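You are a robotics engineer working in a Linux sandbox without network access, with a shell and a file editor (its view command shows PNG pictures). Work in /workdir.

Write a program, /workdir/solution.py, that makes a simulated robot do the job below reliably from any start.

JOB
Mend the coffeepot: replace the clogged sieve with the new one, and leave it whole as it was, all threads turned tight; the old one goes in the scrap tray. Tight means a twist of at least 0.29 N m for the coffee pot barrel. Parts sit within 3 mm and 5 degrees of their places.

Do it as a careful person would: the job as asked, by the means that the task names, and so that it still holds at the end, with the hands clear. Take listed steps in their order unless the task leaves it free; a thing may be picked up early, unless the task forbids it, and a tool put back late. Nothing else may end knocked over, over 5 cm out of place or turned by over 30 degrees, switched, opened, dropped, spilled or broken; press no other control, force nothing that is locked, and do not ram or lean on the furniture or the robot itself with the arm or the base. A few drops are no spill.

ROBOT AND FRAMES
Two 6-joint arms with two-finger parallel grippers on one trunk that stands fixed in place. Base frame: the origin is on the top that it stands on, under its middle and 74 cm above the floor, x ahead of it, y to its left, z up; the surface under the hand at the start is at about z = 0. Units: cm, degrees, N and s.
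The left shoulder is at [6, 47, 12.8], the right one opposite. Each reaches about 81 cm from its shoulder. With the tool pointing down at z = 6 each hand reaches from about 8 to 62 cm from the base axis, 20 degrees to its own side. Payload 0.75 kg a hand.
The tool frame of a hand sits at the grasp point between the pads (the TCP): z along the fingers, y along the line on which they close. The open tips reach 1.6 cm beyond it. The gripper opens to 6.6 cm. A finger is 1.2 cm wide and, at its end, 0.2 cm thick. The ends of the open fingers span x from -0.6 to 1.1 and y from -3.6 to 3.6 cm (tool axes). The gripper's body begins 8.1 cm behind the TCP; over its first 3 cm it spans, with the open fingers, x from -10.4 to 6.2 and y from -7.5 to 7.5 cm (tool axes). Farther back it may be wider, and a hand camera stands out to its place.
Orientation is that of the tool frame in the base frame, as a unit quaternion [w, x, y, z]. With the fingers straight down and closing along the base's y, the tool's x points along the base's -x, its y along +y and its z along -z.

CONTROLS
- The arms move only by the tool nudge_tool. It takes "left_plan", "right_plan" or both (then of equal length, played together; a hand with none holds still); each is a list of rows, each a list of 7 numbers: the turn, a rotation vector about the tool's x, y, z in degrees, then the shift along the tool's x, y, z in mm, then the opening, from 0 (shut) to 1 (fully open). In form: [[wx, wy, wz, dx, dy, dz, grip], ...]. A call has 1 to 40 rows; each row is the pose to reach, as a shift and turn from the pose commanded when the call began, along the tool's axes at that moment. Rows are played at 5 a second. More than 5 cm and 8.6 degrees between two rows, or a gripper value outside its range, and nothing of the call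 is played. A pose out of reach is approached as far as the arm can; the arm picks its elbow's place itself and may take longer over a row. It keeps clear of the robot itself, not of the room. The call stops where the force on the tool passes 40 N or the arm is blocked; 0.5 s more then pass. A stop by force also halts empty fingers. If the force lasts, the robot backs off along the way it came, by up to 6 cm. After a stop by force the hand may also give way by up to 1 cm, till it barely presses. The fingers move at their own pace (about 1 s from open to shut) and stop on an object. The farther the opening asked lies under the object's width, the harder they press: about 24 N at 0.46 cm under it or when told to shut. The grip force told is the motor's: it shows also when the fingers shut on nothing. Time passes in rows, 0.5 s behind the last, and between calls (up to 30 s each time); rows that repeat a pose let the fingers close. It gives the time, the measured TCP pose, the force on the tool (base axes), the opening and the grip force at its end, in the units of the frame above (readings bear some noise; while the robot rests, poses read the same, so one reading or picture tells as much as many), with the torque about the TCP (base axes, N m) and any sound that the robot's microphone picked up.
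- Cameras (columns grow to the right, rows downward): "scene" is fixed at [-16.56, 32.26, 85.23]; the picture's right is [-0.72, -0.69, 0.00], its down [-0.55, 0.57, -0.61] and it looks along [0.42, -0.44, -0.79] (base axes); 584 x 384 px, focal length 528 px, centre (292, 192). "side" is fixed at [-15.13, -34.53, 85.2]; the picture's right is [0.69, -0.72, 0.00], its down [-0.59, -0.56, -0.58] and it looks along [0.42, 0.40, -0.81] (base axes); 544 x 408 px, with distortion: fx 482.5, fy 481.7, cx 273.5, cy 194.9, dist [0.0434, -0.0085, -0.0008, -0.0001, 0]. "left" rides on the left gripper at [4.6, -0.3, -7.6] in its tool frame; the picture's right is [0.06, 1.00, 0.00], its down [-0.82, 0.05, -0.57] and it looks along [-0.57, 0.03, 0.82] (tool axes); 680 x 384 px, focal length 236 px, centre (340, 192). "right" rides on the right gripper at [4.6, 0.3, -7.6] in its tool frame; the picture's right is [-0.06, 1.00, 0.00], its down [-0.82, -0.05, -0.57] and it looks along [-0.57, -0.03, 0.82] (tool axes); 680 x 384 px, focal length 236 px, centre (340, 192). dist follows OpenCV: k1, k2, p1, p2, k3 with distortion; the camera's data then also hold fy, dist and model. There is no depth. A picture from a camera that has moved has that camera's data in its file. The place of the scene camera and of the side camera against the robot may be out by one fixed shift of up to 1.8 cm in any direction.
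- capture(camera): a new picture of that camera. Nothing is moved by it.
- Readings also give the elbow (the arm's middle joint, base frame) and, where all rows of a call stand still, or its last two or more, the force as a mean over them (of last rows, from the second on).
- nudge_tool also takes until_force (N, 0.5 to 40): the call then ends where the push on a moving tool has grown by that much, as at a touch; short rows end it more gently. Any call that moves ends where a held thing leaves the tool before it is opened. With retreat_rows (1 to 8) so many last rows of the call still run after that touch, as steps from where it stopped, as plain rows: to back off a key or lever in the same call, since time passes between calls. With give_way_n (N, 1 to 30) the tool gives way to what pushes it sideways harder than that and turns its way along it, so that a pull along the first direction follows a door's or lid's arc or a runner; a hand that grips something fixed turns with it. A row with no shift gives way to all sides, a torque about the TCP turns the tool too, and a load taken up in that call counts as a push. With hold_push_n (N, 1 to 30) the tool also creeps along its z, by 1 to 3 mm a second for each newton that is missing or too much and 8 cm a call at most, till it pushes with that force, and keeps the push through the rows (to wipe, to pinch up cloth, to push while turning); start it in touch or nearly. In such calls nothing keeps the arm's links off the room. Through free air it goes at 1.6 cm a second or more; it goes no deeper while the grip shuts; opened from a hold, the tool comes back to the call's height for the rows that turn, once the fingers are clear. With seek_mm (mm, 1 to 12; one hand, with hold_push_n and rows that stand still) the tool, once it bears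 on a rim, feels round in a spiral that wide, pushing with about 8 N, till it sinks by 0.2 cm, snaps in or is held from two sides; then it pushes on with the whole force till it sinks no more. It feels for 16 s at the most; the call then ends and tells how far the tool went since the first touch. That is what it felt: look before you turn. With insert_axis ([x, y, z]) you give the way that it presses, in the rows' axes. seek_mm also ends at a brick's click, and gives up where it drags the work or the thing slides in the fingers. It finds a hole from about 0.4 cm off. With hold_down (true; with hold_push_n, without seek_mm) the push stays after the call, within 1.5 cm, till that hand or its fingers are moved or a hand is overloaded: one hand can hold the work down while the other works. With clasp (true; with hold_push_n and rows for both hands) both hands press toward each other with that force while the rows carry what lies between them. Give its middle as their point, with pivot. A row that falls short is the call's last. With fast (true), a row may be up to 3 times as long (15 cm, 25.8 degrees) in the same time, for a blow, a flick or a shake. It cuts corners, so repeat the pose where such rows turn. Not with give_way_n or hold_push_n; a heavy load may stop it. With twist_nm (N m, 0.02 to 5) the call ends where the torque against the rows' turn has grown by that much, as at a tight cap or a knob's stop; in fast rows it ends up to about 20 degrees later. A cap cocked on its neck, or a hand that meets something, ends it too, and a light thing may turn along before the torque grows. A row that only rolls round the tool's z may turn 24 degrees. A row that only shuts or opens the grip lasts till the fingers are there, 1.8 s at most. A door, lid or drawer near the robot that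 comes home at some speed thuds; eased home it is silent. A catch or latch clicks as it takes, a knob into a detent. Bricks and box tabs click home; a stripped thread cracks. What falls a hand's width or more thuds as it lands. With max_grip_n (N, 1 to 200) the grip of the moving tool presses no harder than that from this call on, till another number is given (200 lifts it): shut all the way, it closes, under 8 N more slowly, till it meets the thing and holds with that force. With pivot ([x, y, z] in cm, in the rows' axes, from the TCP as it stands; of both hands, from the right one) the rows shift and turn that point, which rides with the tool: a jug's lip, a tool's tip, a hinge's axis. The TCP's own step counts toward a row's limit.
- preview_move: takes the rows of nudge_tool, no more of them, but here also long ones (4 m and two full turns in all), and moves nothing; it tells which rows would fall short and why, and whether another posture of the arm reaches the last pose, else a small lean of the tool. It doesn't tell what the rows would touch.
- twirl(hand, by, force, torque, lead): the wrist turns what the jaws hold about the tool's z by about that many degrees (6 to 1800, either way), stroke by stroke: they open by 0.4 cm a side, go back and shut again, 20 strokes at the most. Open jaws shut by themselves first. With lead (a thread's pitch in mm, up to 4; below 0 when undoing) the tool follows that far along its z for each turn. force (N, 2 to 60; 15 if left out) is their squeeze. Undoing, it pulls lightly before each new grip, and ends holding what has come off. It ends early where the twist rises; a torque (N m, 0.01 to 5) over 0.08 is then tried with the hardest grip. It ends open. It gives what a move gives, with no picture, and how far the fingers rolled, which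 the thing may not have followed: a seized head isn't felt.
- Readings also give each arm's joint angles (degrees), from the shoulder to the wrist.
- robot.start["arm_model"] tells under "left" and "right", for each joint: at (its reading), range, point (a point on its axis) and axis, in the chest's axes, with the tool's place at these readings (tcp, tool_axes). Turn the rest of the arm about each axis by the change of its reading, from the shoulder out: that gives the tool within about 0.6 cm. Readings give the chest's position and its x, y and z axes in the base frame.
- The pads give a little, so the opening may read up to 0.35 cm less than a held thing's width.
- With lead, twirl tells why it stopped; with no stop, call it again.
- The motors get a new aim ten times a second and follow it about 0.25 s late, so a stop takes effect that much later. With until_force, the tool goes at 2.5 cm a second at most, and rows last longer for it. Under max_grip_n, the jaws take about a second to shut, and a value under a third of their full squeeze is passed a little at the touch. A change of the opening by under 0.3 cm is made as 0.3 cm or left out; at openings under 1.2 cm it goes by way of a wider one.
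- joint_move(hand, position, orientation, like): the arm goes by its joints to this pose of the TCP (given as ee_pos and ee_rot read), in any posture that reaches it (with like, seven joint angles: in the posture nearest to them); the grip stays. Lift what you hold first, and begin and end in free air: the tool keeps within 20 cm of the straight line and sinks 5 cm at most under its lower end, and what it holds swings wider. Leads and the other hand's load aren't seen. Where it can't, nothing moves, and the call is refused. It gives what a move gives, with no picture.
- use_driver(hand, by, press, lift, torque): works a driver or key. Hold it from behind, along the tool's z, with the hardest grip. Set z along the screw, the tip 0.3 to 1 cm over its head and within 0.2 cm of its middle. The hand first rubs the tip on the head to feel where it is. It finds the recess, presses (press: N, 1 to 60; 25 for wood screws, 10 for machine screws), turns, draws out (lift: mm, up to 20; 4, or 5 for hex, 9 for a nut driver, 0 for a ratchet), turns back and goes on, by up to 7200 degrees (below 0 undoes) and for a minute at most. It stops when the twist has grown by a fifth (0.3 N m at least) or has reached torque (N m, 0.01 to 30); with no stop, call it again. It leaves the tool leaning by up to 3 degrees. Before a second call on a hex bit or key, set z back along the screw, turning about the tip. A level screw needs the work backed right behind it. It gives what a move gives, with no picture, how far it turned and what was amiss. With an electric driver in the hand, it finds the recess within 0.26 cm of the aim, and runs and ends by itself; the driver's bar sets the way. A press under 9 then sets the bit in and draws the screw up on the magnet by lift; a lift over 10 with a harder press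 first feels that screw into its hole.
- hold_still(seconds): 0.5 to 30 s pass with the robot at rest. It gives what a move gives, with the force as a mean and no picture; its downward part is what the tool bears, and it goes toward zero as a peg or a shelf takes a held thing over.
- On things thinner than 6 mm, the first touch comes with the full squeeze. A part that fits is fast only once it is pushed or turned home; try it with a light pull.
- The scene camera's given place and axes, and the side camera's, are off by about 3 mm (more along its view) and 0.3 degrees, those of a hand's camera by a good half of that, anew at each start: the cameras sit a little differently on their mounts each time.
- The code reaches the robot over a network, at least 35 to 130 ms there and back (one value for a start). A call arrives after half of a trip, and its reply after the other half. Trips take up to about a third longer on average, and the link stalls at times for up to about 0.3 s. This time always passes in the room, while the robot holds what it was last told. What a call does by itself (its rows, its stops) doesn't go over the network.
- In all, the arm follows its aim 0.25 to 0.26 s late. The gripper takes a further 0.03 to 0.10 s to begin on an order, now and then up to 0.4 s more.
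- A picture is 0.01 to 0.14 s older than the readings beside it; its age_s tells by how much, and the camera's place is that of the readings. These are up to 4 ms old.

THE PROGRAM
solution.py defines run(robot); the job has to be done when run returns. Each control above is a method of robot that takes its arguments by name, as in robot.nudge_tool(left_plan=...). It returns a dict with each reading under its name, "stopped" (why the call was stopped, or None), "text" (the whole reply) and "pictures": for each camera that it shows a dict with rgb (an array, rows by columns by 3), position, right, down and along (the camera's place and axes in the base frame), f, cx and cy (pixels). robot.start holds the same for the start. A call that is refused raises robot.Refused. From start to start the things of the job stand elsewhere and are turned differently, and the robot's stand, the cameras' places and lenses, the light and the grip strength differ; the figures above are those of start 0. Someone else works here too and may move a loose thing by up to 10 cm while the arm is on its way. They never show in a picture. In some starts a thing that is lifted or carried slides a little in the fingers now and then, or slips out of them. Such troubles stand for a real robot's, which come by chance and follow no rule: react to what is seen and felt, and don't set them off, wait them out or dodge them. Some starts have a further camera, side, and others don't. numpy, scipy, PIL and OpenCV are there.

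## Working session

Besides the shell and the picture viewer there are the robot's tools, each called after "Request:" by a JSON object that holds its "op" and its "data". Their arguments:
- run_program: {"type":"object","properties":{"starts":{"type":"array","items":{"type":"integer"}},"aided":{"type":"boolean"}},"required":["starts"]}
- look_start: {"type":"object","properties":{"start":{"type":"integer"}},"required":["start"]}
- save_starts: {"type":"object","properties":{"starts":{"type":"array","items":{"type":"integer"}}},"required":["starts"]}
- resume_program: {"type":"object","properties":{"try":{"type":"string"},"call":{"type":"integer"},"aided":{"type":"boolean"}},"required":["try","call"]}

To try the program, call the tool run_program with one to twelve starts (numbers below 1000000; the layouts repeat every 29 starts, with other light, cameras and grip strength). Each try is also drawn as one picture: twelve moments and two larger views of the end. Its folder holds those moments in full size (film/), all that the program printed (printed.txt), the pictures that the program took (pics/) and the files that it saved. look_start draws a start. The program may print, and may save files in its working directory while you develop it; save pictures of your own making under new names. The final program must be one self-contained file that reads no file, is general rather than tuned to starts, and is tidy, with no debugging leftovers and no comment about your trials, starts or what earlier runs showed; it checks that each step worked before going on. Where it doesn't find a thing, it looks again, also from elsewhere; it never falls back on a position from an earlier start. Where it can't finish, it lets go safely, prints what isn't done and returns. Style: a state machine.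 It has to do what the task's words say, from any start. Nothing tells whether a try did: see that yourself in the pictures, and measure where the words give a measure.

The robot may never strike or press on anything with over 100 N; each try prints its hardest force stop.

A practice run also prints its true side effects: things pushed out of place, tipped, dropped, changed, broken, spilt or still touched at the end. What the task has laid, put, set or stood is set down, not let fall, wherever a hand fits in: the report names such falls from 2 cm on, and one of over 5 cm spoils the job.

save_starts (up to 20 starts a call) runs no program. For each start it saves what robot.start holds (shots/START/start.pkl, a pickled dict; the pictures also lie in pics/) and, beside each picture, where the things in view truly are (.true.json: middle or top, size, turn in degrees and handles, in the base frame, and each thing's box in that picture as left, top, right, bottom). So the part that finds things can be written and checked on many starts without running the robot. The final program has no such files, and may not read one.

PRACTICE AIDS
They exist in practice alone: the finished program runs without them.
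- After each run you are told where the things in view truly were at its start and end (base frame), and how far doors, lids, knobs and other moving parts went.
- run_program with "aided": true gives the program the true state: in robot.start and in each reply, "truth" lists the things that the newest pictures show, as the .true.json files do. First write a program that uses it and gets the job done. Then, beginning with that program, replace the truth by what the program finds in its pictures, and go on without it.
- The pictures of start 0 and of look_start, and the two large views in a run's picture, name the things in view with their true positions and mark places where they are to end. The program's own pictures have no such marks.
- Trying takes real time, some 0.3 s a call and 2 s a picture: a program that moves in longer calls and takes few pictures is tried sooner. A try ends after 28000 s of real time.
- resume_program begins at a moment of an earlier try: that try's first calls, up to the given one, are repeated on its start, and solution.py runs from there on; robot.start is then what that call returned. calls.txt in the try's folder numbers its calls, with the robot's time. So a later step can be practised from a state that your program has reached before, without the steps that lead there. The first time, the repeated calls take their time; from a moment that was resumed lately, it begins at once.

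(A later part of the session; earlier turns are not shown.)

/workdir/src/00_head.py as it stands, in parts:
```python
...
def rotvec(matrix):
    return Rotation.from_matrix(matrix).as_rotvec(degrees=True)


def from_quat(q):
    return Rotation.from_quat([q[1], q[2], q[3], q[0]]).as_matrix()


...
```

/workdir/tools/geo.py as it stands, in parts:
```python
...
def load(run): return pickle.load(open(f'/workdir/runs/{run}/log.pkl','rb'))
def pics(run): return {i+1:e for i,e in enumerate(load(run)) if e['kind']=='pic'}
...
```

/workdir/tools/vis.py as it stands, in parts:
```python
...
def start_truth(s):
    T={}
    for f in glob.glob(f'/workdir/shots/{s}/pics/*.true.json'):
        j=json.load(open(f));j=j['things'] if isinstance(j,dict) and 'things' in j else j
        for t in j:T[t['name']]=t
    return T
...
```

View /tmp/a.png

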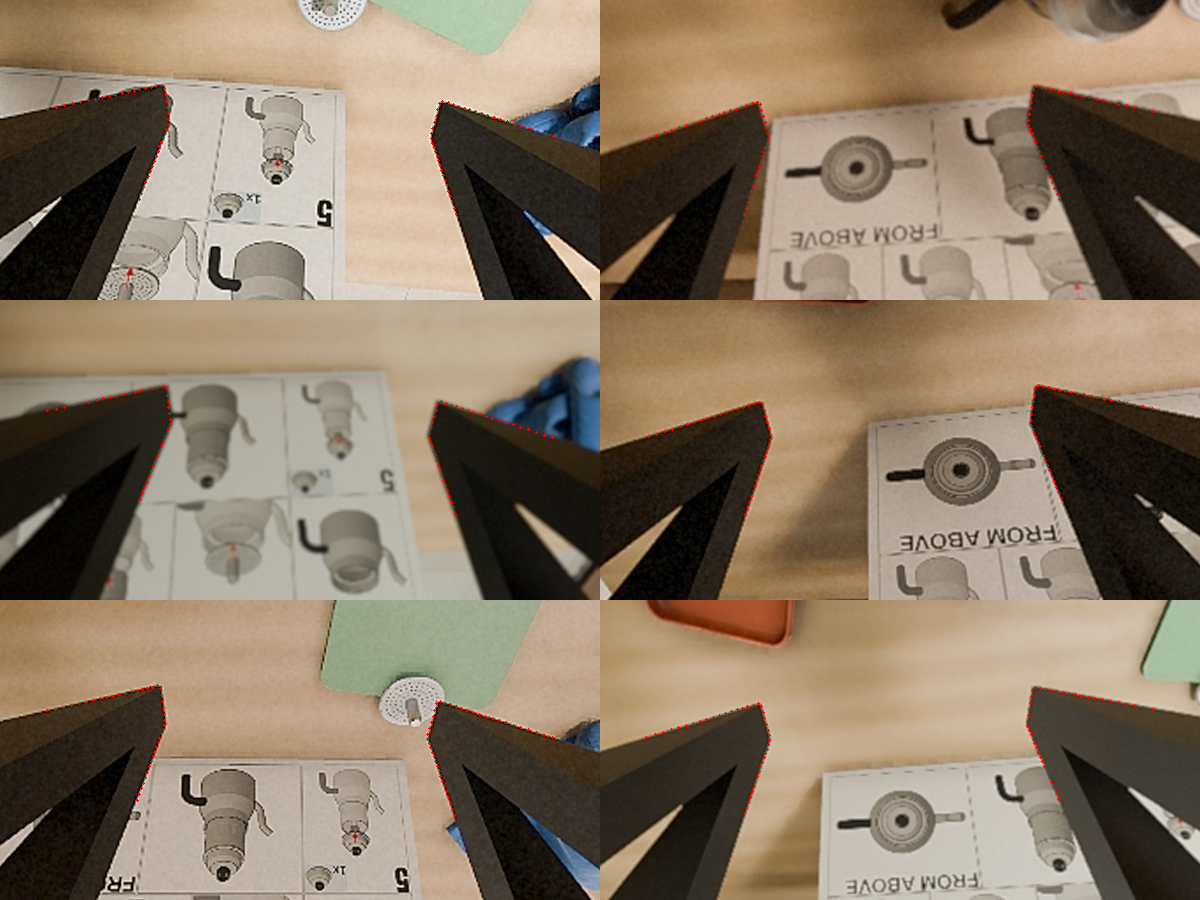

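```bash
cd /workdir && sed -i 's/EDGE = np.array.*/EDGE = np.array([[-0.58, 0.0, -1.1], [-0.12, 0.0, 1.55], [0.87, 0.0, 1.55], [1.37, 1.31, -1.1]])/' src/10_shapes.py && cat > /tmp/f.py <<'E'
from vis import *
for run in ('007_start0','013_start0','005_start0'):
  for k,e in pics(run).items():
    h=e['cam']
    if h not in('left','right'):continue
    p=e['o']['pictures'][h];R=from_quat(e['o'][h+'_ee_rot']);tcp=np.array(e['o'][h+'_ee_pos'])
    A=Rotation.from_matrix(np.stack([p['right'],p['down'],p['along']],1)).as_matrix()
    print(k,h,p['position'],p['right'],tcp,((np.array(p['position'])-tcp)@R),rotvec(R.T@A))
print(p.keys(),e['o'].keys());print(e['o']['text'])
st=pickle.load(open('shots/0/start.pkl','rb'));print(st.keys());print({k:v for k,v in st['pictures']['left'].items() if k!='rgb'})
E
./py /tmp/f.py; cat runs/013_start0/out.txt | cut -c1-330
```

```text
5 right [ 38.33 -12.59   8.56] [-0.91 -0.41  0.05] [34.52 -4.5   8.44] [ 4.65  0.17 -7.64] [-26.92 -28.61  90.12]
10 right [36.7  -9.75  6.62] [-0.91 -0.41  0.05] [32.93 -1.67  6.42] [ 4.63  0.18 -7.62] [-26.94 -28.58  90.11]
12 left [18.2   4.   30.12] [-0.02  1.    0.05] [23.04  4.57 22.65] [ 4.7  -0.43 -7.57] [-28.23 -26.44  83.56]
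14 left [18.19  3.95 30.16] [-0.02  1.    0.05] [23.04  4.57 22.65] [ 4.7  -0.48 -7.61] [-28.28 -26.52  83.49]
15 right [36.67 -9.86  6.5 ] [-0.91 -0.42  0.04] [32.85 -1.81  6.28] [ 4.64  0.17 -7.61] [-26.87 -28.54  90.12]
19 left [23.38  3.69 23.63] [0.   1.   0.05] [28.2   4.12 16.12] [ 4.69 -0.35 -7.6 ] [-28.17 -26.36  83.59]
3 left [25.77  8.38 27.18] [0.88 0.47 0.04] [28.17  4.56 19.48] [ 4.63 -0.31 -7.62] [-28.08 -26.4   83.62]
8 left [25.97  8.09 24.68] [0.89 0.46 0.04] [28.31  4.32 16.96] [ 4.63 -0.32 -7.6 ] [-28.02 -26.4   83.62]
10 left [25.94  8.22 23.77] [0.89 0.46 0.04] [28.32  4.46 16.08] [ 4.6  -0.36 -7.59] [-28.07 -26.32  83.66]
12 left [25.79  8.48 23.6 ] [0.88 0.47 0.04] [28.33  4.5  16.07] [ 4.61 -0.34 -7.59] [-28.11 -26.34  83.63]
14 left [25.15  8.05 21.79] [0.9  0.44 0.02] [27.3   4.17 14.08] [ 4.63 -0.32 -7.59] [-28.07 -26.51  83.63]
17 left [31.43  0.72 22.78] [-0.96 -0.29 -0.03] [30.23  5.69 15.48] [ 4.69 -0.21 -7.57] [-28.17 -26.47  83.6 ]
20 left [32.47  1.51 22.09] [-0.88 -0.47 -0.03] [30.3   6.17 14.81] [ 4.66 -0.24 -7.59] [-28.01 -26.5   83.58]
7 left [23.17  3.83 30.35] [-0.    1.    0.04] [27.98  4.18 22.86] [ 4.66 -0.31 -7.59] [-28.19 -26.44  83.59]
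12 left [23.16  3.9  25.33] [-0.    1.    0.04] [27.99  4.31 17.83] [ 4.67 -0.35 -7.6 ] [-28.08 -26.43  83.48]
13 right [ 25.35 -23.78  13.73] [-0.99  0.09  0.07] [ 26.17 -14.87  13.25] [ 4.8   0.31 -7.56] [-26.99 -28.36  90.58]
15 left [23.02  3.98 25.84] [-0.    1.    0.03] [27.89  4.24 18.34] [ 4.67 -0.3  -7.62] [-28.14 -26.37  83.71]
17 right [ 25.34 -23.8   13.7 ] [-0.99  0.09  0.07] [ 26.17 -14.87  13.25] [ 4.84  0.32 -7.56] [-26.97 -28.32  90.67]
19 left [23.3   3.69 30.96] [-0.01  1.    0.05] [28.08  4.17 23.44] [ 4.66 -0.3  -7.61] [-28.08 -26.46  83.68]
20 right [ 25.33 -23.81  13.64] [-0.99  0.09  0.07] [ 26.17 -14.87  13.25] [ 4.89  0.33 -7.53] [-26.93 -28.3   90.73]
26 left [12.01 15.97 12.72] [0.02 1.   0.03] [16.86 16.15  5.23] [ 4.66 -0.31 -7.6 ] [-28.1  -26.43  83.61]
34 left [12.36 15.99 18.11] [0.02 1.   0.02] [17.21 16.06 10.57] [ 4.63 -0.34 -7.67] [-28.11 -26.32  83.54]
40 left [23.29  3.71 30.28] [-0.01  1.    0.04] [28.11  4.1  22.76] [ 4.68 -0.32 -7.61] [-28.09 -26.38  83.64]
41 right [ 25.33 -23.85  13.55] [-0.99  0.09  0.08] [ 26.17 -14.87  13.25] [ 4.99  0.32 -7.51] [-26.91 -28.18  90.94]
46 left [23.36  3.87 26.47] [-0.01  1.    0.03] [28.17  4.18 19.03] [ 4.66 -0.31 -7.54] [-28.2  -26.42  83.57]
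dict_keys(['position', 'right', 'down', 'along', 'f', 'cx', 'cy', 'age_s', 'rgb']) dict_keys(['stopped', 'text', 'time_s', 'left_ee_pos', 'left_ee_rot', 'left_ft_force', 'left_wrist_torque', 'left_width', 'left_grip_force', 'left_joint angles', 'left_elbow', 'right_ee_pos', 'right_ee_rot', 'right_ft_force', 'right_wrist_torque', 'right_width', 'right_grip_force', 'right_joint angles', 'right_elbow', "left joints allow a turn about the tool's z of", 'chest position', 'chest axes', 'truth', 'pictures', 'taken'])
taken
dict_keys(['stopped', 'text', 'time_s', 'left_ee_pos', 'left_ee_rot', 'left_ft_force', 'left_wrist_torque', 'left_width', 'left_grip_force', 'left_joint angles', 'left_elbow', 'right_ee_pos', 'right_ee_rot', 'right_ft_force', 'right_wrist_torque', 'right_width', 'right_grip_force', 'right_joint angles', 'right_elbow', 'chest position', 'chest axes', 'pictures', 'arm_model'])
{'position': array([26.29, 16.99, 37.52]), 'right': array([-0.06,  1.  ,  0.01]), 'down': array([0.82, 0.04, 0.57]), 'along': array([ 0.57,  0.04, -0.82]), 'f': 236.5, 'cx': 340.0, 'cy': 192.0, 'age_s': 0.125}
2  l 106.0 p [28.42  4.85 20.46] z [ 0.1 -0.2] err [-0.2   0.15  0.46] F [-0.7, -1.7, -4.6] T [-0.04, -0.1, 0.03] w 6.55 0.1  
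3 pic above left jug[28.8,4.2,4.8] y-60 t0 new [32.5,19.5,2.1] y23 t12 tamp[16.0,25.9,4.8] y-59 t0 lid[17.7,17.0,2.3] y-50 t0 barr[28.6,4.5,11.7] y-60 t0 clog[28.6,4.5,9.9] y-60 t0 kitc[75.0,1.0,17.7] y0 t0
4 go l 106.9 p [28.96  4.68 18.06] z [ 0.1 -0.1] err [ 0.34 -0.02  0.16] F [0.6, -3.2, 4.1] T [0.21, 0.1, 0.02] w 6.55 0.0  
5 fine l 107.9 p [28.67  4.65 17.65] z [-0.1  0.3] err [ 0.05 -0.05 -0.25] F [0.3, -1.5, 4.3] T [0.2, 0.08, -0.01] w 6.55 0.1  
6 fine l 108.7 p [28.59  4.59 17.91] z [-0.2  0.3] err [-0.03 -0.11  0.01] F [-4.8, 12.9, -5.6] T [-0.18, -0.19, -0.01] w 6.55 0.1  
7 fine l 109.6 p [28.59  4.57 17.95] z [-0.2  0.3] err [-0.03 -0.13  0.05] F [-4.2, 7.3, -2.9] T [-0.16, -0.2, 0.0] w 6.55 0.1  
8 pic above left jug[28.8,4.2,4.8] y-60 t0 new [32.5,19.5,2.1] y23 t12 tamp[16.0,25.9,4.8] y-59 t0 lid[17.7,17.0,2.3] y-50 t0 barr[28.6,4.4,11.7] y-60 t0 clog[28.6,4.4,9.9] y-60 t0 kitc[75.0,1.0,17.7] y0 t0
9 down l 110.8 p [28.61  4.69 17.07] z [0.  0.1] err [-0.01 -0.01  0.27] F [3.8, -10.7, 15.3] T [0.37, -0.16, 0.01] w 6.51 0.0  
10 pic around left jug[28.8,4.2,4.8] y-60 t0 new [32.5,19.5,2.1] y23 t12 tamp[16.0,25.9,4.8] y-59 t0 lid[17.7,17.0,2.3] y-50 t0 barr[28.7,4.4,11.7] y-60 t0 clog[28.6,4.4,9.9] y-60 t0 kitc[75.0,1.0,17.7] y0 t0
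11  l 112.3 p [28.61  4.73 17.05] z [ 1.1 -1.5] err [-0.01  0.03  1.95] F [2.1, -7.4, 27.6] T [0.62, -0.39, 0.02] w 6.51 0.0  
12 pic around left jug[28.8,4.2,4.8] y-61 t0 new [32.5,19.5,2.1] y23 t12 tamp[16.0,25.9,4.8] y-59 t0 lid[17.7,17.0,2.3] y-50 t0 barr[28.7,4.4,11.7] y-60 t0 clog[28.7,4.4,9.9] y-61 t0 kitc[75.0,1.0,17.7] y0 t0
13 grip l 118.2 p [27.61  4.36 15.06] z [-0.8 -0.2]  F [-2.7, -6.4, 8.9] T [0.25, 0.21, -0.31] w 0.63 24.2  
14 pic grip left jug[29.9,4.2,4.8] y-65 t1 new [32.5,19.5,2.1] y23 t12 tamp[16.0,25.9,4.8] y-59 t0 lid[17.7,17.0,2.3] y-50 t0 barr[29.7,4.5,11.7] y-65 t1 clog[29.7,4.5,9.9] y-65 t1 kitc[75.0,1.0,17.7] y0 t0
15 pic grip side jug[29.9,4.2,4.8] y-65 t1 new [32.5,19.5,2.1] y23 t12 tamp[16.0,25.9,4.8] y-59 t0 lid[17.7,17.0,2.3] y-50 t0 barr[29.7,4.5,11.7] y-65 t1 clog[29.7,4.5,9.9] y-65 t1 kitc[75.0,1.0,17.7] y0 t0
16 twirl l 148.8 p [30.5   5.93 16.45] z [-0.4  1.4]  F [-3.3, 5.9, 0.5] T [-0.09, 0.0, -0.14] w 0.22 23.6 the grip shut on nothing ['fingers rolled: -125.0', 'strokes: 3', 'stopped: the grip shut on nothing']
time_s: 148.8
left_ee_pos: [30.23, 5.69, 15.48]
left_ee_rot: [-0.029, 0.786, -0.618, -0.013]
left_ft_force: [-3.3, 5.9, 0.5]
left_mean force: [-2.14, 5.5, -0.02]
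left_wrist_torque: [-0.09, 0.0, -0.14]
left_width: 0.22
left_grip_force: 23.6
left_joint angles: [60.6, 26.8, 0.0, 66.1, -2.5, 89.8, 164.3]
left_elbow: [15.19, 30.61, 36.91]
right_ee_pos: [32.13, -1.66, 6.55]
right_ee_rot: [-0.255, 0.762, -0.438, -0.403]
right_ft_force: [1.0, -3.7, -0.8]
right_mean force: [0.84, -4.11, -1.54]
right_wrist_torque: [0.01, -0.21, 0.2]
right_width: 1.07
right_grip_force: 24.1
right_joint angles: [42.0, 32.7, 0.0, 92.8, 68.1, 61.0, -118.0]
right_elbow: [21.81, -32.79, 34.79]
chest position: [0.01, 0.03, 12.8]
chest axes: [[1.0, 0.0, 0.0], [0.0, 1.0, 0.0], [0.0, 0.0, 1.0]]
fingers rolled: -125.0
strokes: 3
stopped: the grip shut on nothing
17 pic tw1 left jug[27.7,3.9,5.1] y-55 t3 new [32.5,19.5,2.1] y23 t12 tamp[16.0,25.9,4.8] y-59 t0 lid[17.7,17.0,2.3] y-50 t0 barr[27.5,4.4,12.2] y137 t3 clog[27.5,4.3,10.2] y-55 t3
18 pic tw1 side jug[27.7,3.9,5.1] y-55 t3 new [32.5,19.5,2.1] y23 t12 tamp[16.0,25.9,4.8] y-59 t0 lid[17.7,17.0,2.3] y-50 t0 barr[27.5,4.4,12.2] y137 t3 clog[27.5,4.3,10.2] y-55 t3
19 twirl l 175.6 p [30.57  6.39 15.78] z [-1.3  1.8]  F [1.8, -2.9, 3.7] T [0.37, 0.23, -0.18] w 0.22 24.0 the arm has no room for the strokes ['fingers rolled: -3.0', 'strokes: 3', 'stopped: the arm has no room for the strokes']
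time_s: 175.6
left_ee_pos: [30.3, 6.17, 14.81]
left_ee_rot: [-0.029, 0.841, -0.54, -0.02]
left_ft_force: [1.8, -2.9, 3.7]
left_wrist_torque: [0.37, 0.23, -0.18]
left_width: 0.22
left_grip_force: 24.0
left_joint angles: [60.1, 26.7, 0.0, 67.5, -2.0, 89.3, 174.7]
left_elbow: [15.41, 30.7, 36.91]
right_ee_pos: [32.26, -1.71, 6.45]
right_ee_rot: [-0.254, 0.759, -0.442, -0.405]
right_ft_force: [1.9, -4.5, -2.8]
right_wrist_torque: [0.07, -0.06, 0.14]
right_width: 1.04
right_grip_force: 24.0
right_joint angles: [41.8, 32.8, 0.0, 92.8, 68.3, 61.0, -117.6]
right_elbow: [21.81, -32.79, 34.79]
chest position: [0.01, 0.03, 12.8]
chest axes: [[1.0, 0.0, 0.0], [0.0, 1.0, 0.0], [0.0, 0.0, 1.0]]
fingers rolled: -3.0
strokes: 3
stopped: the arm has no room for the strokes
20 pic tw2 left jug[27.9,3.8,5.0] y-56 t3 new [32.5,19.5,2.1] y23 t12 tamp[16.0,25.9,4.8] y-59 t0 lid[17.7,17.0,2.3] y-50 t0 barr[27.8,4.4,12.1] y171 t3 clog[27.8,4.3,10.1] y-56 t3 kitc[75.0,1.0,17.7] y0 t0
21 pic tw2 side jug[27.9,3.8,5.0] y-56 t3 new [32.5,19.5,2.1] y23 t12 tamp[16.0,25.9,4.8] y-59 t0 lid[17.7,17.0,2.3] y-50 t0 barr[27.8,4.4,12.1] y171 t3 clog[27.8,4.3,10.1] y-56 t3 kitc[75.0,1.0,17.7] y0 t0
```

```bash
cd /workdir && cat > /tmp/f.py <<'E'
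import pickle,numpy as np
np.set_printoptions(precision=3,suppress=True,linewidth=200)
C=[];P=[]
for s in range(40):
    st=pickle.load(open(f'shots/{s}/start.pkl','rb'));C.append(st['chest position']+list(np.ravel(st['chest axes'])));P.append(st['arm_model']['left']['point'][1]+st['arm_model']['right']['point'][1]+st['left_ee_pos']+st['right_ee_pos'])
print(np.mean(C,0),np.std(C,0));print(np.mean(P,0),np.std(P,0),np.min(P,0),np.max(P,0))
E
./py /tmp/f.py; cat all.txt | head -40 | cut -c1-220; cat runs/007_start0/out.txt | cut -c1-200 | head -20
```

```text
[ 0.001  0.003 12.801  1.    -0.     0.     0.     1.     0.     0.     0.     1.   ] [0.011 0.011 0.011 0.    0.    0.    0.    0.    0.    0.    0.    0.   ]
[  6.     47.      0.      6.    -47.      0.     27.954  13.885  30.088  27.947 -13.785  30.086] [0.    0.    0.    0.    0.    0.    1.61  6.893 0.674 1.461 8.706 0.713] [  6.    47.     0.     6.   -47.     0.    25.65   5.59  29.8   25.79 -47.02  29.77] [  6.    47.     0.     6.   -47.     0.    31.22  47.03  32.61  31.23  -5.64  32.61]
0 ['scene', 'right', 'left', 'side'] [30.94, 17.39, 29.87] [28.51, -5.64, 29.84] [6.0, 47.0, 0.0] [0.01, 0.03, 12.8] [-16.56  32.26  85.23] 527.5 (384, 584, 3)
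     blue school t-shirt [45.0, 47.4, 3.2] None None None None
     coffee pot barrel [28.3, 4.5, 11.7] [6.0, 6.0, 6.2] -59.0 0 [8.6, 14.8]
     coffee pot board [25.3, 28.9, 0.4] [17.0, 17.0, 0.8] -107.0 0 [0.0, 0.8]
     coffee pot jug [28.5, 4.3, 4.8] [17.0, 8.6, 9.5] -59.0 0 [0.0, 9.5]
     coffee pot leaflet [50.7, 1.4, 13.3] [42.0, 19.3, 26.5] -88.0 0 [0.0, 26.5]
     coffee pot lid [28.3, 4.5, 16.5] [6.2, 6.2, 4.6] -59.0 0 [14.2, 18.8]
     new sieve [32.5, 19.5, 2.1] [5.9, 5.9, 3.1] 23.0 12 [-0.3, 4.5]
     pasado scrap [18.8, -17.8, 0.4] [11.4, 11.4] -98.0 None None
     scrap tray [18.8, -17.8, 0.9] [12.0, 12.0, 1.8] -98.0 0 [0.0, 1.8]
1 ['scene', 'right', 'left', 'side'] [25.99, 12.94, 32.61] [26.85, -10.9, 29.9] [6.0, 47.0, 0.0] [-0.0, -0.01, 12.8] [-21.4  -57.74  60.32] 437.1 (384, 584, 3)
     coffee pot barrel [19.6, 1.7, 11.7] [6.0, 6.0, 6.2] -129.0 0 [8.6, 14.8]
     coffee pot board [20.8, 25.5, 0.4] [17.0, 17.0, 0.8] -91.0 0 [0.0, 0.8]
     coffee pot jug [19.4, 1.5, 4.8] [17.0, 8.6, 9.5] -129.0 0 [0.0, 9.5]
     coffee pot leaflet [48.2, 5.1, 13.3] [42.0, 19.3, 26.5] -87.0 0 [0.0, 26.5]
     coffee pot lid [19.6, 1.7, 16.5] [6.2, 6.2, 4.6] -129.0 0 [14.2, 18.8]
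     new sieve [18.4, 19.2, 2.4] [5.9, 5.9, 3.1] 50.0 0 [0.8, 3.9]
     pasado scrap [22.3, -19.3, 0.4] [11.4, 11.4] -96.0 None None
     scrap tray [22.3, -19.3, 0.9] [12.0, 12.0, 1.8] -96.0 0 [0.0, 1.8]
2 ['scene', 'right', 'left', 'side'] [26.98, 10.81, 29.84] [27.49, -9.34, 29.88] [6.0, 47.0, 0.0] [-0.01, 0.0, 12.79] [85.47 20.59 69.13] 426.8 (384, 584, 3)
     coffee pot barrel [23.6, 1.3, 11.7] [6.0, 6.0, 6.2] -100.0 0 [8.6, 14.8]
     coffee pot board [30.1, 23.2, 0.4] [17.0, 17.0, 0.8] -96.0 0 [0.0, 0.8]
     coffee pot jug [23.5, 1.1, 4.8] [17.0, 8.6, 9.5] -100.0 0 [0.0, 9.5]
     coffee pot leaflet [55.6, 3.0, 13.3] [42.0, 19.3, 26.5] -89.0 0 [0.0, 26.5]
     coffee pot lid [23.6, 1.3, 16.5] [6.2, 6.2, 4.6] -100.0 0 [14.2, 18.8]
     new sieve [39.0, 22.8, 2.3] [5.9, 5.9, 3.1] 89.0 17 [-0.1, 4.7]
     pasado scrap [25.1, -22.8, 0.4] [11.4, 11.4] -108.0 None None
     scrap tray [25.1, -22.8, 0.9] [12.0, 12.0, 1.8] -108.0 0 [0.0, 1.8]
3 ['scene', 'right', 'left', 'side'] [31.22, 16.8, 29.97] [31.21, -16.71, 29.92] [6.0, 47.0, 0.0] [-0.0, 0.0, 12.8] [-6.89 11.27 96.08] 430.3 (384, 584, 3)
     blue school t-shirt [50.0, 42.4, 3.2] None None None None
     coffee pot barrel [28.3, 0.0, 11.7] [6.0, 6.0, 6.2] -85.0 0 [8.6, 14.8]
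     coffee pot board [28.0, 22.6, 0.4] [17.0, 17.0, 0.8] -59.0 0 [0.0, 0.8]
     coffee pot jug [28.3, -0.3, 4.8] [17.0, 8.6, 9.5] -85.0 0 [0.0, 9.5]
     coffee pot leaflet [55.3, 0.3, 13.3] [42.0, 19.3, 26.5] -93.0 0 [0.0, 26.5]
     coffee pot lid [28.3, 0.0, 16.5] [6.2, 6.2, 4.6] -85.0 0 [14.2, 18.8]
     new sieve [22.2, 24.5, 2.4] [5.9, 5.9, 3.1] 154.0 0 [0.8, 3.9]
     pasado scrap [25.7, -23.2, 0.4] [11.4, 11.4] -104.0 None None
     scrap tray [25.7, -23.2, 0.9] [12.0, 12.0, 1.8] -104.0 0 [0.0, 1.8]
4 ['scene', 'right', 'left', 'side'] [26.87, 11.01, 29.87] [28.01, -7.69, 29.89] [6.0, 47.0, 0.0] [-0.01, 0.01, 12.8] [ 31.33 -59.31  76.39] 486.8 (384, 584, 3)
     coffee pot barrel [18.8, 1.3, 11.7] [6.0, 6.0, 6.2] -93.0 0 [8.6, 14.8]
2  r 91.3 p [35.64 -7.55 11.41] z [-25.   41.7] err [0.09 0.   0.37] F [-10.6, -5.6, 0.8] T [-0.11, -0.16, -0.12] w 6.59 0.0  
3 fine r 92.3 p [33.64 -4.67  9.12] z [-25.2  41.6] err [-0.17 -0.02  0.2 ] F [2.7, 0.4, 4.3] T [-0.02, 0.1, 0.21] w 6.59 0.0  
4 fine r 93.1 p [33.72 -4.56  8.74] z [-25.3  41.6] err [-0.08  0.08 -0.18] F [-10.4, -7.8, 1.9] T [-0.04, 0.04, 0.18] w 6.59 0.1  
5 pic handle right jug[28.5,4.1,4.8] y-59 t0 new [32.5,19.5,2.1] y23 t12 tamp[16.0,25.9,4.8] y-59 t0 lid[17.7,17.0,2.3] y-50 t0 barr[28.4,4.4,11.7] y-59 t0 clog[28.4,4.4,9.9] y-59 t0 kitc[75.0,1.0,17.
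6 grip r 94.6 p [33.88 -4.52  8.85] z [-25.1  41.7]  F [-9.2, -6.3, 1.9] T [0.11, 0.17, 0.07] w 3.59 0.0  
7 fine r 95.6 p [31.82 -1.61  6.74] z [-25.3  41.7] err [-0.24  0.12 -0.06] F [-8.8, -8.4, 3.2] T [-0.02, 0.09, 0.22] w 3.59 0.0  
8 fine r 96.3 p [32.02 -1.58  6.82] z [-25.   41.7] err [-0.04  0.16  0.02] F [-3.4, -2.7, -1.9] T [0.06, 0.02, 0.01] w 3.59 0.1  
9 fine r 97.1 p [32.08 -1.66  6.75] z [-25.   41.6] err [ 0.02  0.08 -0.05] F [5.6, 6.2, -0.5] T [-0.02, -0.02, -0.07] w 3.59 0.0  
10 pic handle right jug[28.5,4.1,4.8] y-59 t0 new [32.5,19.5,2.1] y23 t12 tamp[16.0,25.9,4.8] y-59 t0 lid[17.7,17.0,2.3] y-50 t0 barr[28.4,4.4,11.7] y-59 t0 clog[28.4,4.4,9.9] y-59 t0 kitc[75.0,1.0,17
11  l 98.6 p [23.26  4.88 23.58] z [-0.5  0.8] err [ 0.26 -0.12 -0.42] F [-4.1, 12.7, -7.1] T [-0.24, -0.03, -0.04] w 6.55 0.1  
12 pic hold left jug[28.5,4.1,4.8] y-59 t0 new [32.5,19.5,2.1] y23 t12 tamp[16.0,25.9,4.8] y-59 t0 lid[17.7,17.0,2.3] y-50 t0 barr[28.4,4.4,11.7] y-59 t0 clog[28.4,4.4,9.9] y-59 t0 kitc[75.0,1.0,17.7]
13 grip r 100.1 p [32.   -1.8   6.61] z [-25.1  41.4]  F [3.0, 4.2, 0.9] T [0.06, -0.09, -0.11] w 1.18 24.1  
14 pic held left jug[28.8,4.2,4.8] y-60 t1 new [32.5,19.5,2.1] y23 t12 tamp[16.0,25.9,4.8] y-59 t0 lid[17.7,17.0,2.3] y-50 t0 barr[28.7,4.5,11.7] y-60 t0 clog[28.7,4.5,9.9] y-60 t1 kitc[75.0,1.0,17.7]
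15 pic held right jug[28.8,4.2,4.8] y-60 t0 new [32.5,19.5,2.1] y23 t12 tamp[16.0,25.9,4.8] y-59 t0 lid[17.7,17.0,2.3] y-50 t0 barr[28.7,4.5,11.7] y-60 t0 clog[28.7,4.5,9.9] y-60 t0 kitc[75.0,1.0,17.7
16 fine l 101.5 p [28.49  3.98 17.66] z [-0.3  1.1] err [ 0.09 -0.37 -0.34] F [-2.0, 1.3, 2.3] T [0.19, 0.21, 0.02] w 6.55 0.1  
17 fine l 102.4 p [28.51  4.09 17.09] z [-0.3  0. ] err [ 0.11 -0.26 -0.91] F [5.3, -14.2, 9.0] T [0.38, 0.16, 0.0] w 6.47 0.0  
18 fine l 103.2 p [28.49  4.35 17.11] z [-0.4  0.7] err [ 0.09  0.   -0.89] F [3.0, -6.5, -0.8] T [-0.29, -0.01, -0.06] w 6.55 0.1  
19 pic barrel left jug[28.8,4.2,4.8] y-60 t0 new [32.5,19.5,2.1] y23 t12 tamp[16.0,25.9,4.8] y-59 t0 lid[17.7,17.0,2.3] y-50 t0 barr[28.6,4.5,11.7] y-60 t0 clog[28.6,4.5,9.9] y-60 t0 kitc[75.0,1.0,17.
```

```bash
cd /workdir && cat > tools/layouts.py <<'E'
from vis import *
def layout(s):
    T=start_truth(s);g=lambda n:next((t for k,t in T.items() if n in k),None)
    return {n:g(n) for n in ('barrel','jug','board','new sieve','tray','leaflet')}
if __name__=='__main__':
  for s in range(29):
    L=layout(s);f=lambda n:'%s %5.1f %5.1f y%4d'%(n[:4],*L[n]['centre'][:2],L[n]['yaw']) if L[n] else n+' -'
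    print('%2d'%s,f('barrel'),'|',f('board'),'|',f('new sieve'),'z%.1f t%d'%(L['new sieve']['centre'][2],L['new sieve']['tilt']),'|',f('tray'),'|',f('leaflet'))
E
./py tools/layouts.py
```

```text
 0 barr  28.3   4.5 y -59 | boar  25.3  28.9 y-107 | new   32.5  19.5 y  23 z2.1 t12 | tray  18.8 -17.8 y -98 | leaf  50.7   1.4 y -88
 1 barr  19.6   1.7 y-129 | boar  20.8  25.5 y -91 | new   18.4  19.2 y  50 z2.4 t0 | tray  22.3 -19.3 y -96 | leaf  48.2   5.1 y -87
 2 barr  23.6   1.3 y-100 | boar  30.1  23.2 y -96 | new   39.0  22.8 y  89 z2.3 t17 | tray  25.1 -22.8 y-108 | leaf  55.6   3.0 y -89
 3 barr  28.3   0.0 y -85 | boar  28.0  22.6 y -59 | new   22.2  24.5 y 154 z2.4 t0 | tray  25.7 -23.2 y-104 | leaf  55.3   0.3 y -93
 4 barr  18.8   1.3 y -93 | boar  22.0  29.7 y -82 | new   30.6  21.8 y-131 z2.2 t15 | tray  18.9 -19.0 y -94 | leaf  49.4  10.7 y -92
 5 barr  25.1  -0.1 y-153 | boar  28.5  22.7 y -97 | new   37.4  22.2 y  31 z2.3 t17 | tray  28.0 -21.9 y -92 | leaf  54.7  -9.3 y -79
 6 barr  30.7  -4.4 y -72 | boar  29.8  23.5 y -94 | new   35.2  20.0 y -84 z2.4 t0 | tray  27.2 -23.1 y -86 | leaf  55.4   7.5 y-104
 7 barr  32.2   2.0 y-124 | boar  25.4  24.2 y-108 | new   20.1  27.4 y -56 z2.4 t0 | tray  30.1 -21.9 y-100 | leaf  55.1  -1.7 y -97
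 8 barr  35.1  -4.5 y-110 | boar  29.2  23.2 y -79 | new   25.5  20.2 y-113 z2.4 t0 | tray  22.8 -25.0 y -86 | leaf  54.3  -2.9 y -89
 9 barr  28.5   5.4 y-114 | boar  25.3  31.3 y -68 | new   19.4  27.9 y  39 z2.4 t0 | tray  19.5 -16.1 y -57 | leaf  49.2  11.2 y -85
10 barr  33.1   1.5 y-131 | boar  25.6  26.4 y-111 | new   20.3  26.7 y  -4 z2.4 t0 | tray  25.1 -22.1 y-116 | leaf  55.8   4.2 y -85
11 barr  30.8  -0.4 y-118 | boar  26.6  22.1 y-121 | new   27.9  23.4 y -87 z2.4 t0 | tray  24.8 -20.9 y -89 | leaf  54.4  -3.8 y -98
12 barr  18.4   6.1 y-140 | boar  24.7  25.7 y -93 | new   26.4  23.6 y -98 z2.4 t0 | tray  17.2 -19.5 y -62 | leaf  47.4   7.1 y -93
13 barr  35.5   1.8 y -88 | boar  28.4  24.9 y -72 | new   26.8  22.7 y-125 z2.4 t0 | tray  23.6 -22.1 y-104 | leaf  54.1  -0.1 y -96
14 barr  22.2  -3.9 y-123 | boar  27.0  21.8 y -79 | new   32.3  18.9 y 115 z2.4 t0 | tray  23.4 -23.5 y -86 | leaf  50.5  -2.9 y -89
15 barr  25.2  -1.6 y -24 | boar  26.5  21.5 y -83 | new   21.2  15.8 y-111 z2.4 t0 | tray  22.7 -21.4 y-113 | leaf  49.3  -9.9 y -92
16 barr  19.2   3.3 y -67 | boar  22.5  31.3 y -85 | new   22.6  22.9 y-167 z2.4 t0 | tray  20.1 -19.9 y -88 | leaf  49.5  11.2 y-104
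17 barr  31.7  -4.2 y -57 | boar  29.2  24.6 y -99 | new   19.7  17.1 y 118 z2.3 t16 | tray  23.7 -23.5 y -61 | leaf  52.1   6.5 y -90
18 barr  35.2   0.2 y-112 | boar  29.7  25.3 y -88 | new   20.4  17.5 y 104 z2.2 t13 | tray  24.8 -20.9 y-114 | leaf  55.0  -3.1 y -91
19 barr  23.6  -0.9 y -68 | boar  29.4  22.7 y -92 | new   37.6  24.0 y  76 z2.4 t0 | tray  22.9 -21.8 y -88 | leaf  52.5  -7.1 y -94
20 barr  29.7  -1.6 y-116 | boar  29.7  22.2 y -89 | new   37.5  22.9 y  62 z2.4 t0 | tray  29.5 -23.9 y -96 | leaf  50.9 -11.5 y -91
21 barr  33.5  -5.1 y-130 | boar  24.2  25.2 y -71 | new   23.4  25.0 y-145 z2.4 t0 | tray  25.8 -24.3 y-103 | leaf  54.1  -5.0 y -90
22 barr  26.7   1.0 y-121 | boar  29.7  23.9 y -90 | new   33.5  20.3 y-141 z2.4 t0 | tray  27.5 -20.7 y -91 | leaf  52.9   3.3 y -93
23 barr  31.8  -0.7 y-145 | boar  26.8  25.8 y -83 | new   21.4  18.9 y 175 z2.4 t0 | tray  25.9 -22.7 y-115 | leaf  52.7   6.3 y -91
24 barr  15.4   7.7 y -99 | boar  24.4  27.8 y -92 | new   25.6  22.1 y-168 z2.4 t0 | tray  23.3 -18.3 y -64 | leaf  48.1  -1.4 y -95
25 barr  17.9  -4.2 y -85 | boar  27.7  26.5 y -97 | new   22.8  17.6 y 132 z2.2 t13 | tray  23.9 -24.8 y -79 | leaf  53.5   0.6 y -79
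26 barr  14.6   4.1 y -92 | boar  23.5  26.6 y -72 | new   20.4  18.0 y-148 z2.4 t0 | tray  25.0 -16.6 y -96 | leaf  48.9  -5.8 y -98
27 barr  20.5   1.8 y -67 | boar  28.3  22.0 y -85 | new   34.4  21.4 y -83 z2.4 t0 | tray  23.9 -24.4 y-102 | leaf  55.3  -2.1 y -97
28 barr  36.3   1.6 y-106 | boar  27.2  28.7 y -92 | new   22.1  22.9 y  -3 z2.4 t0 | tray  30.4 -19.8 y -93 | leaf  54.2  -3.6 y -90
```

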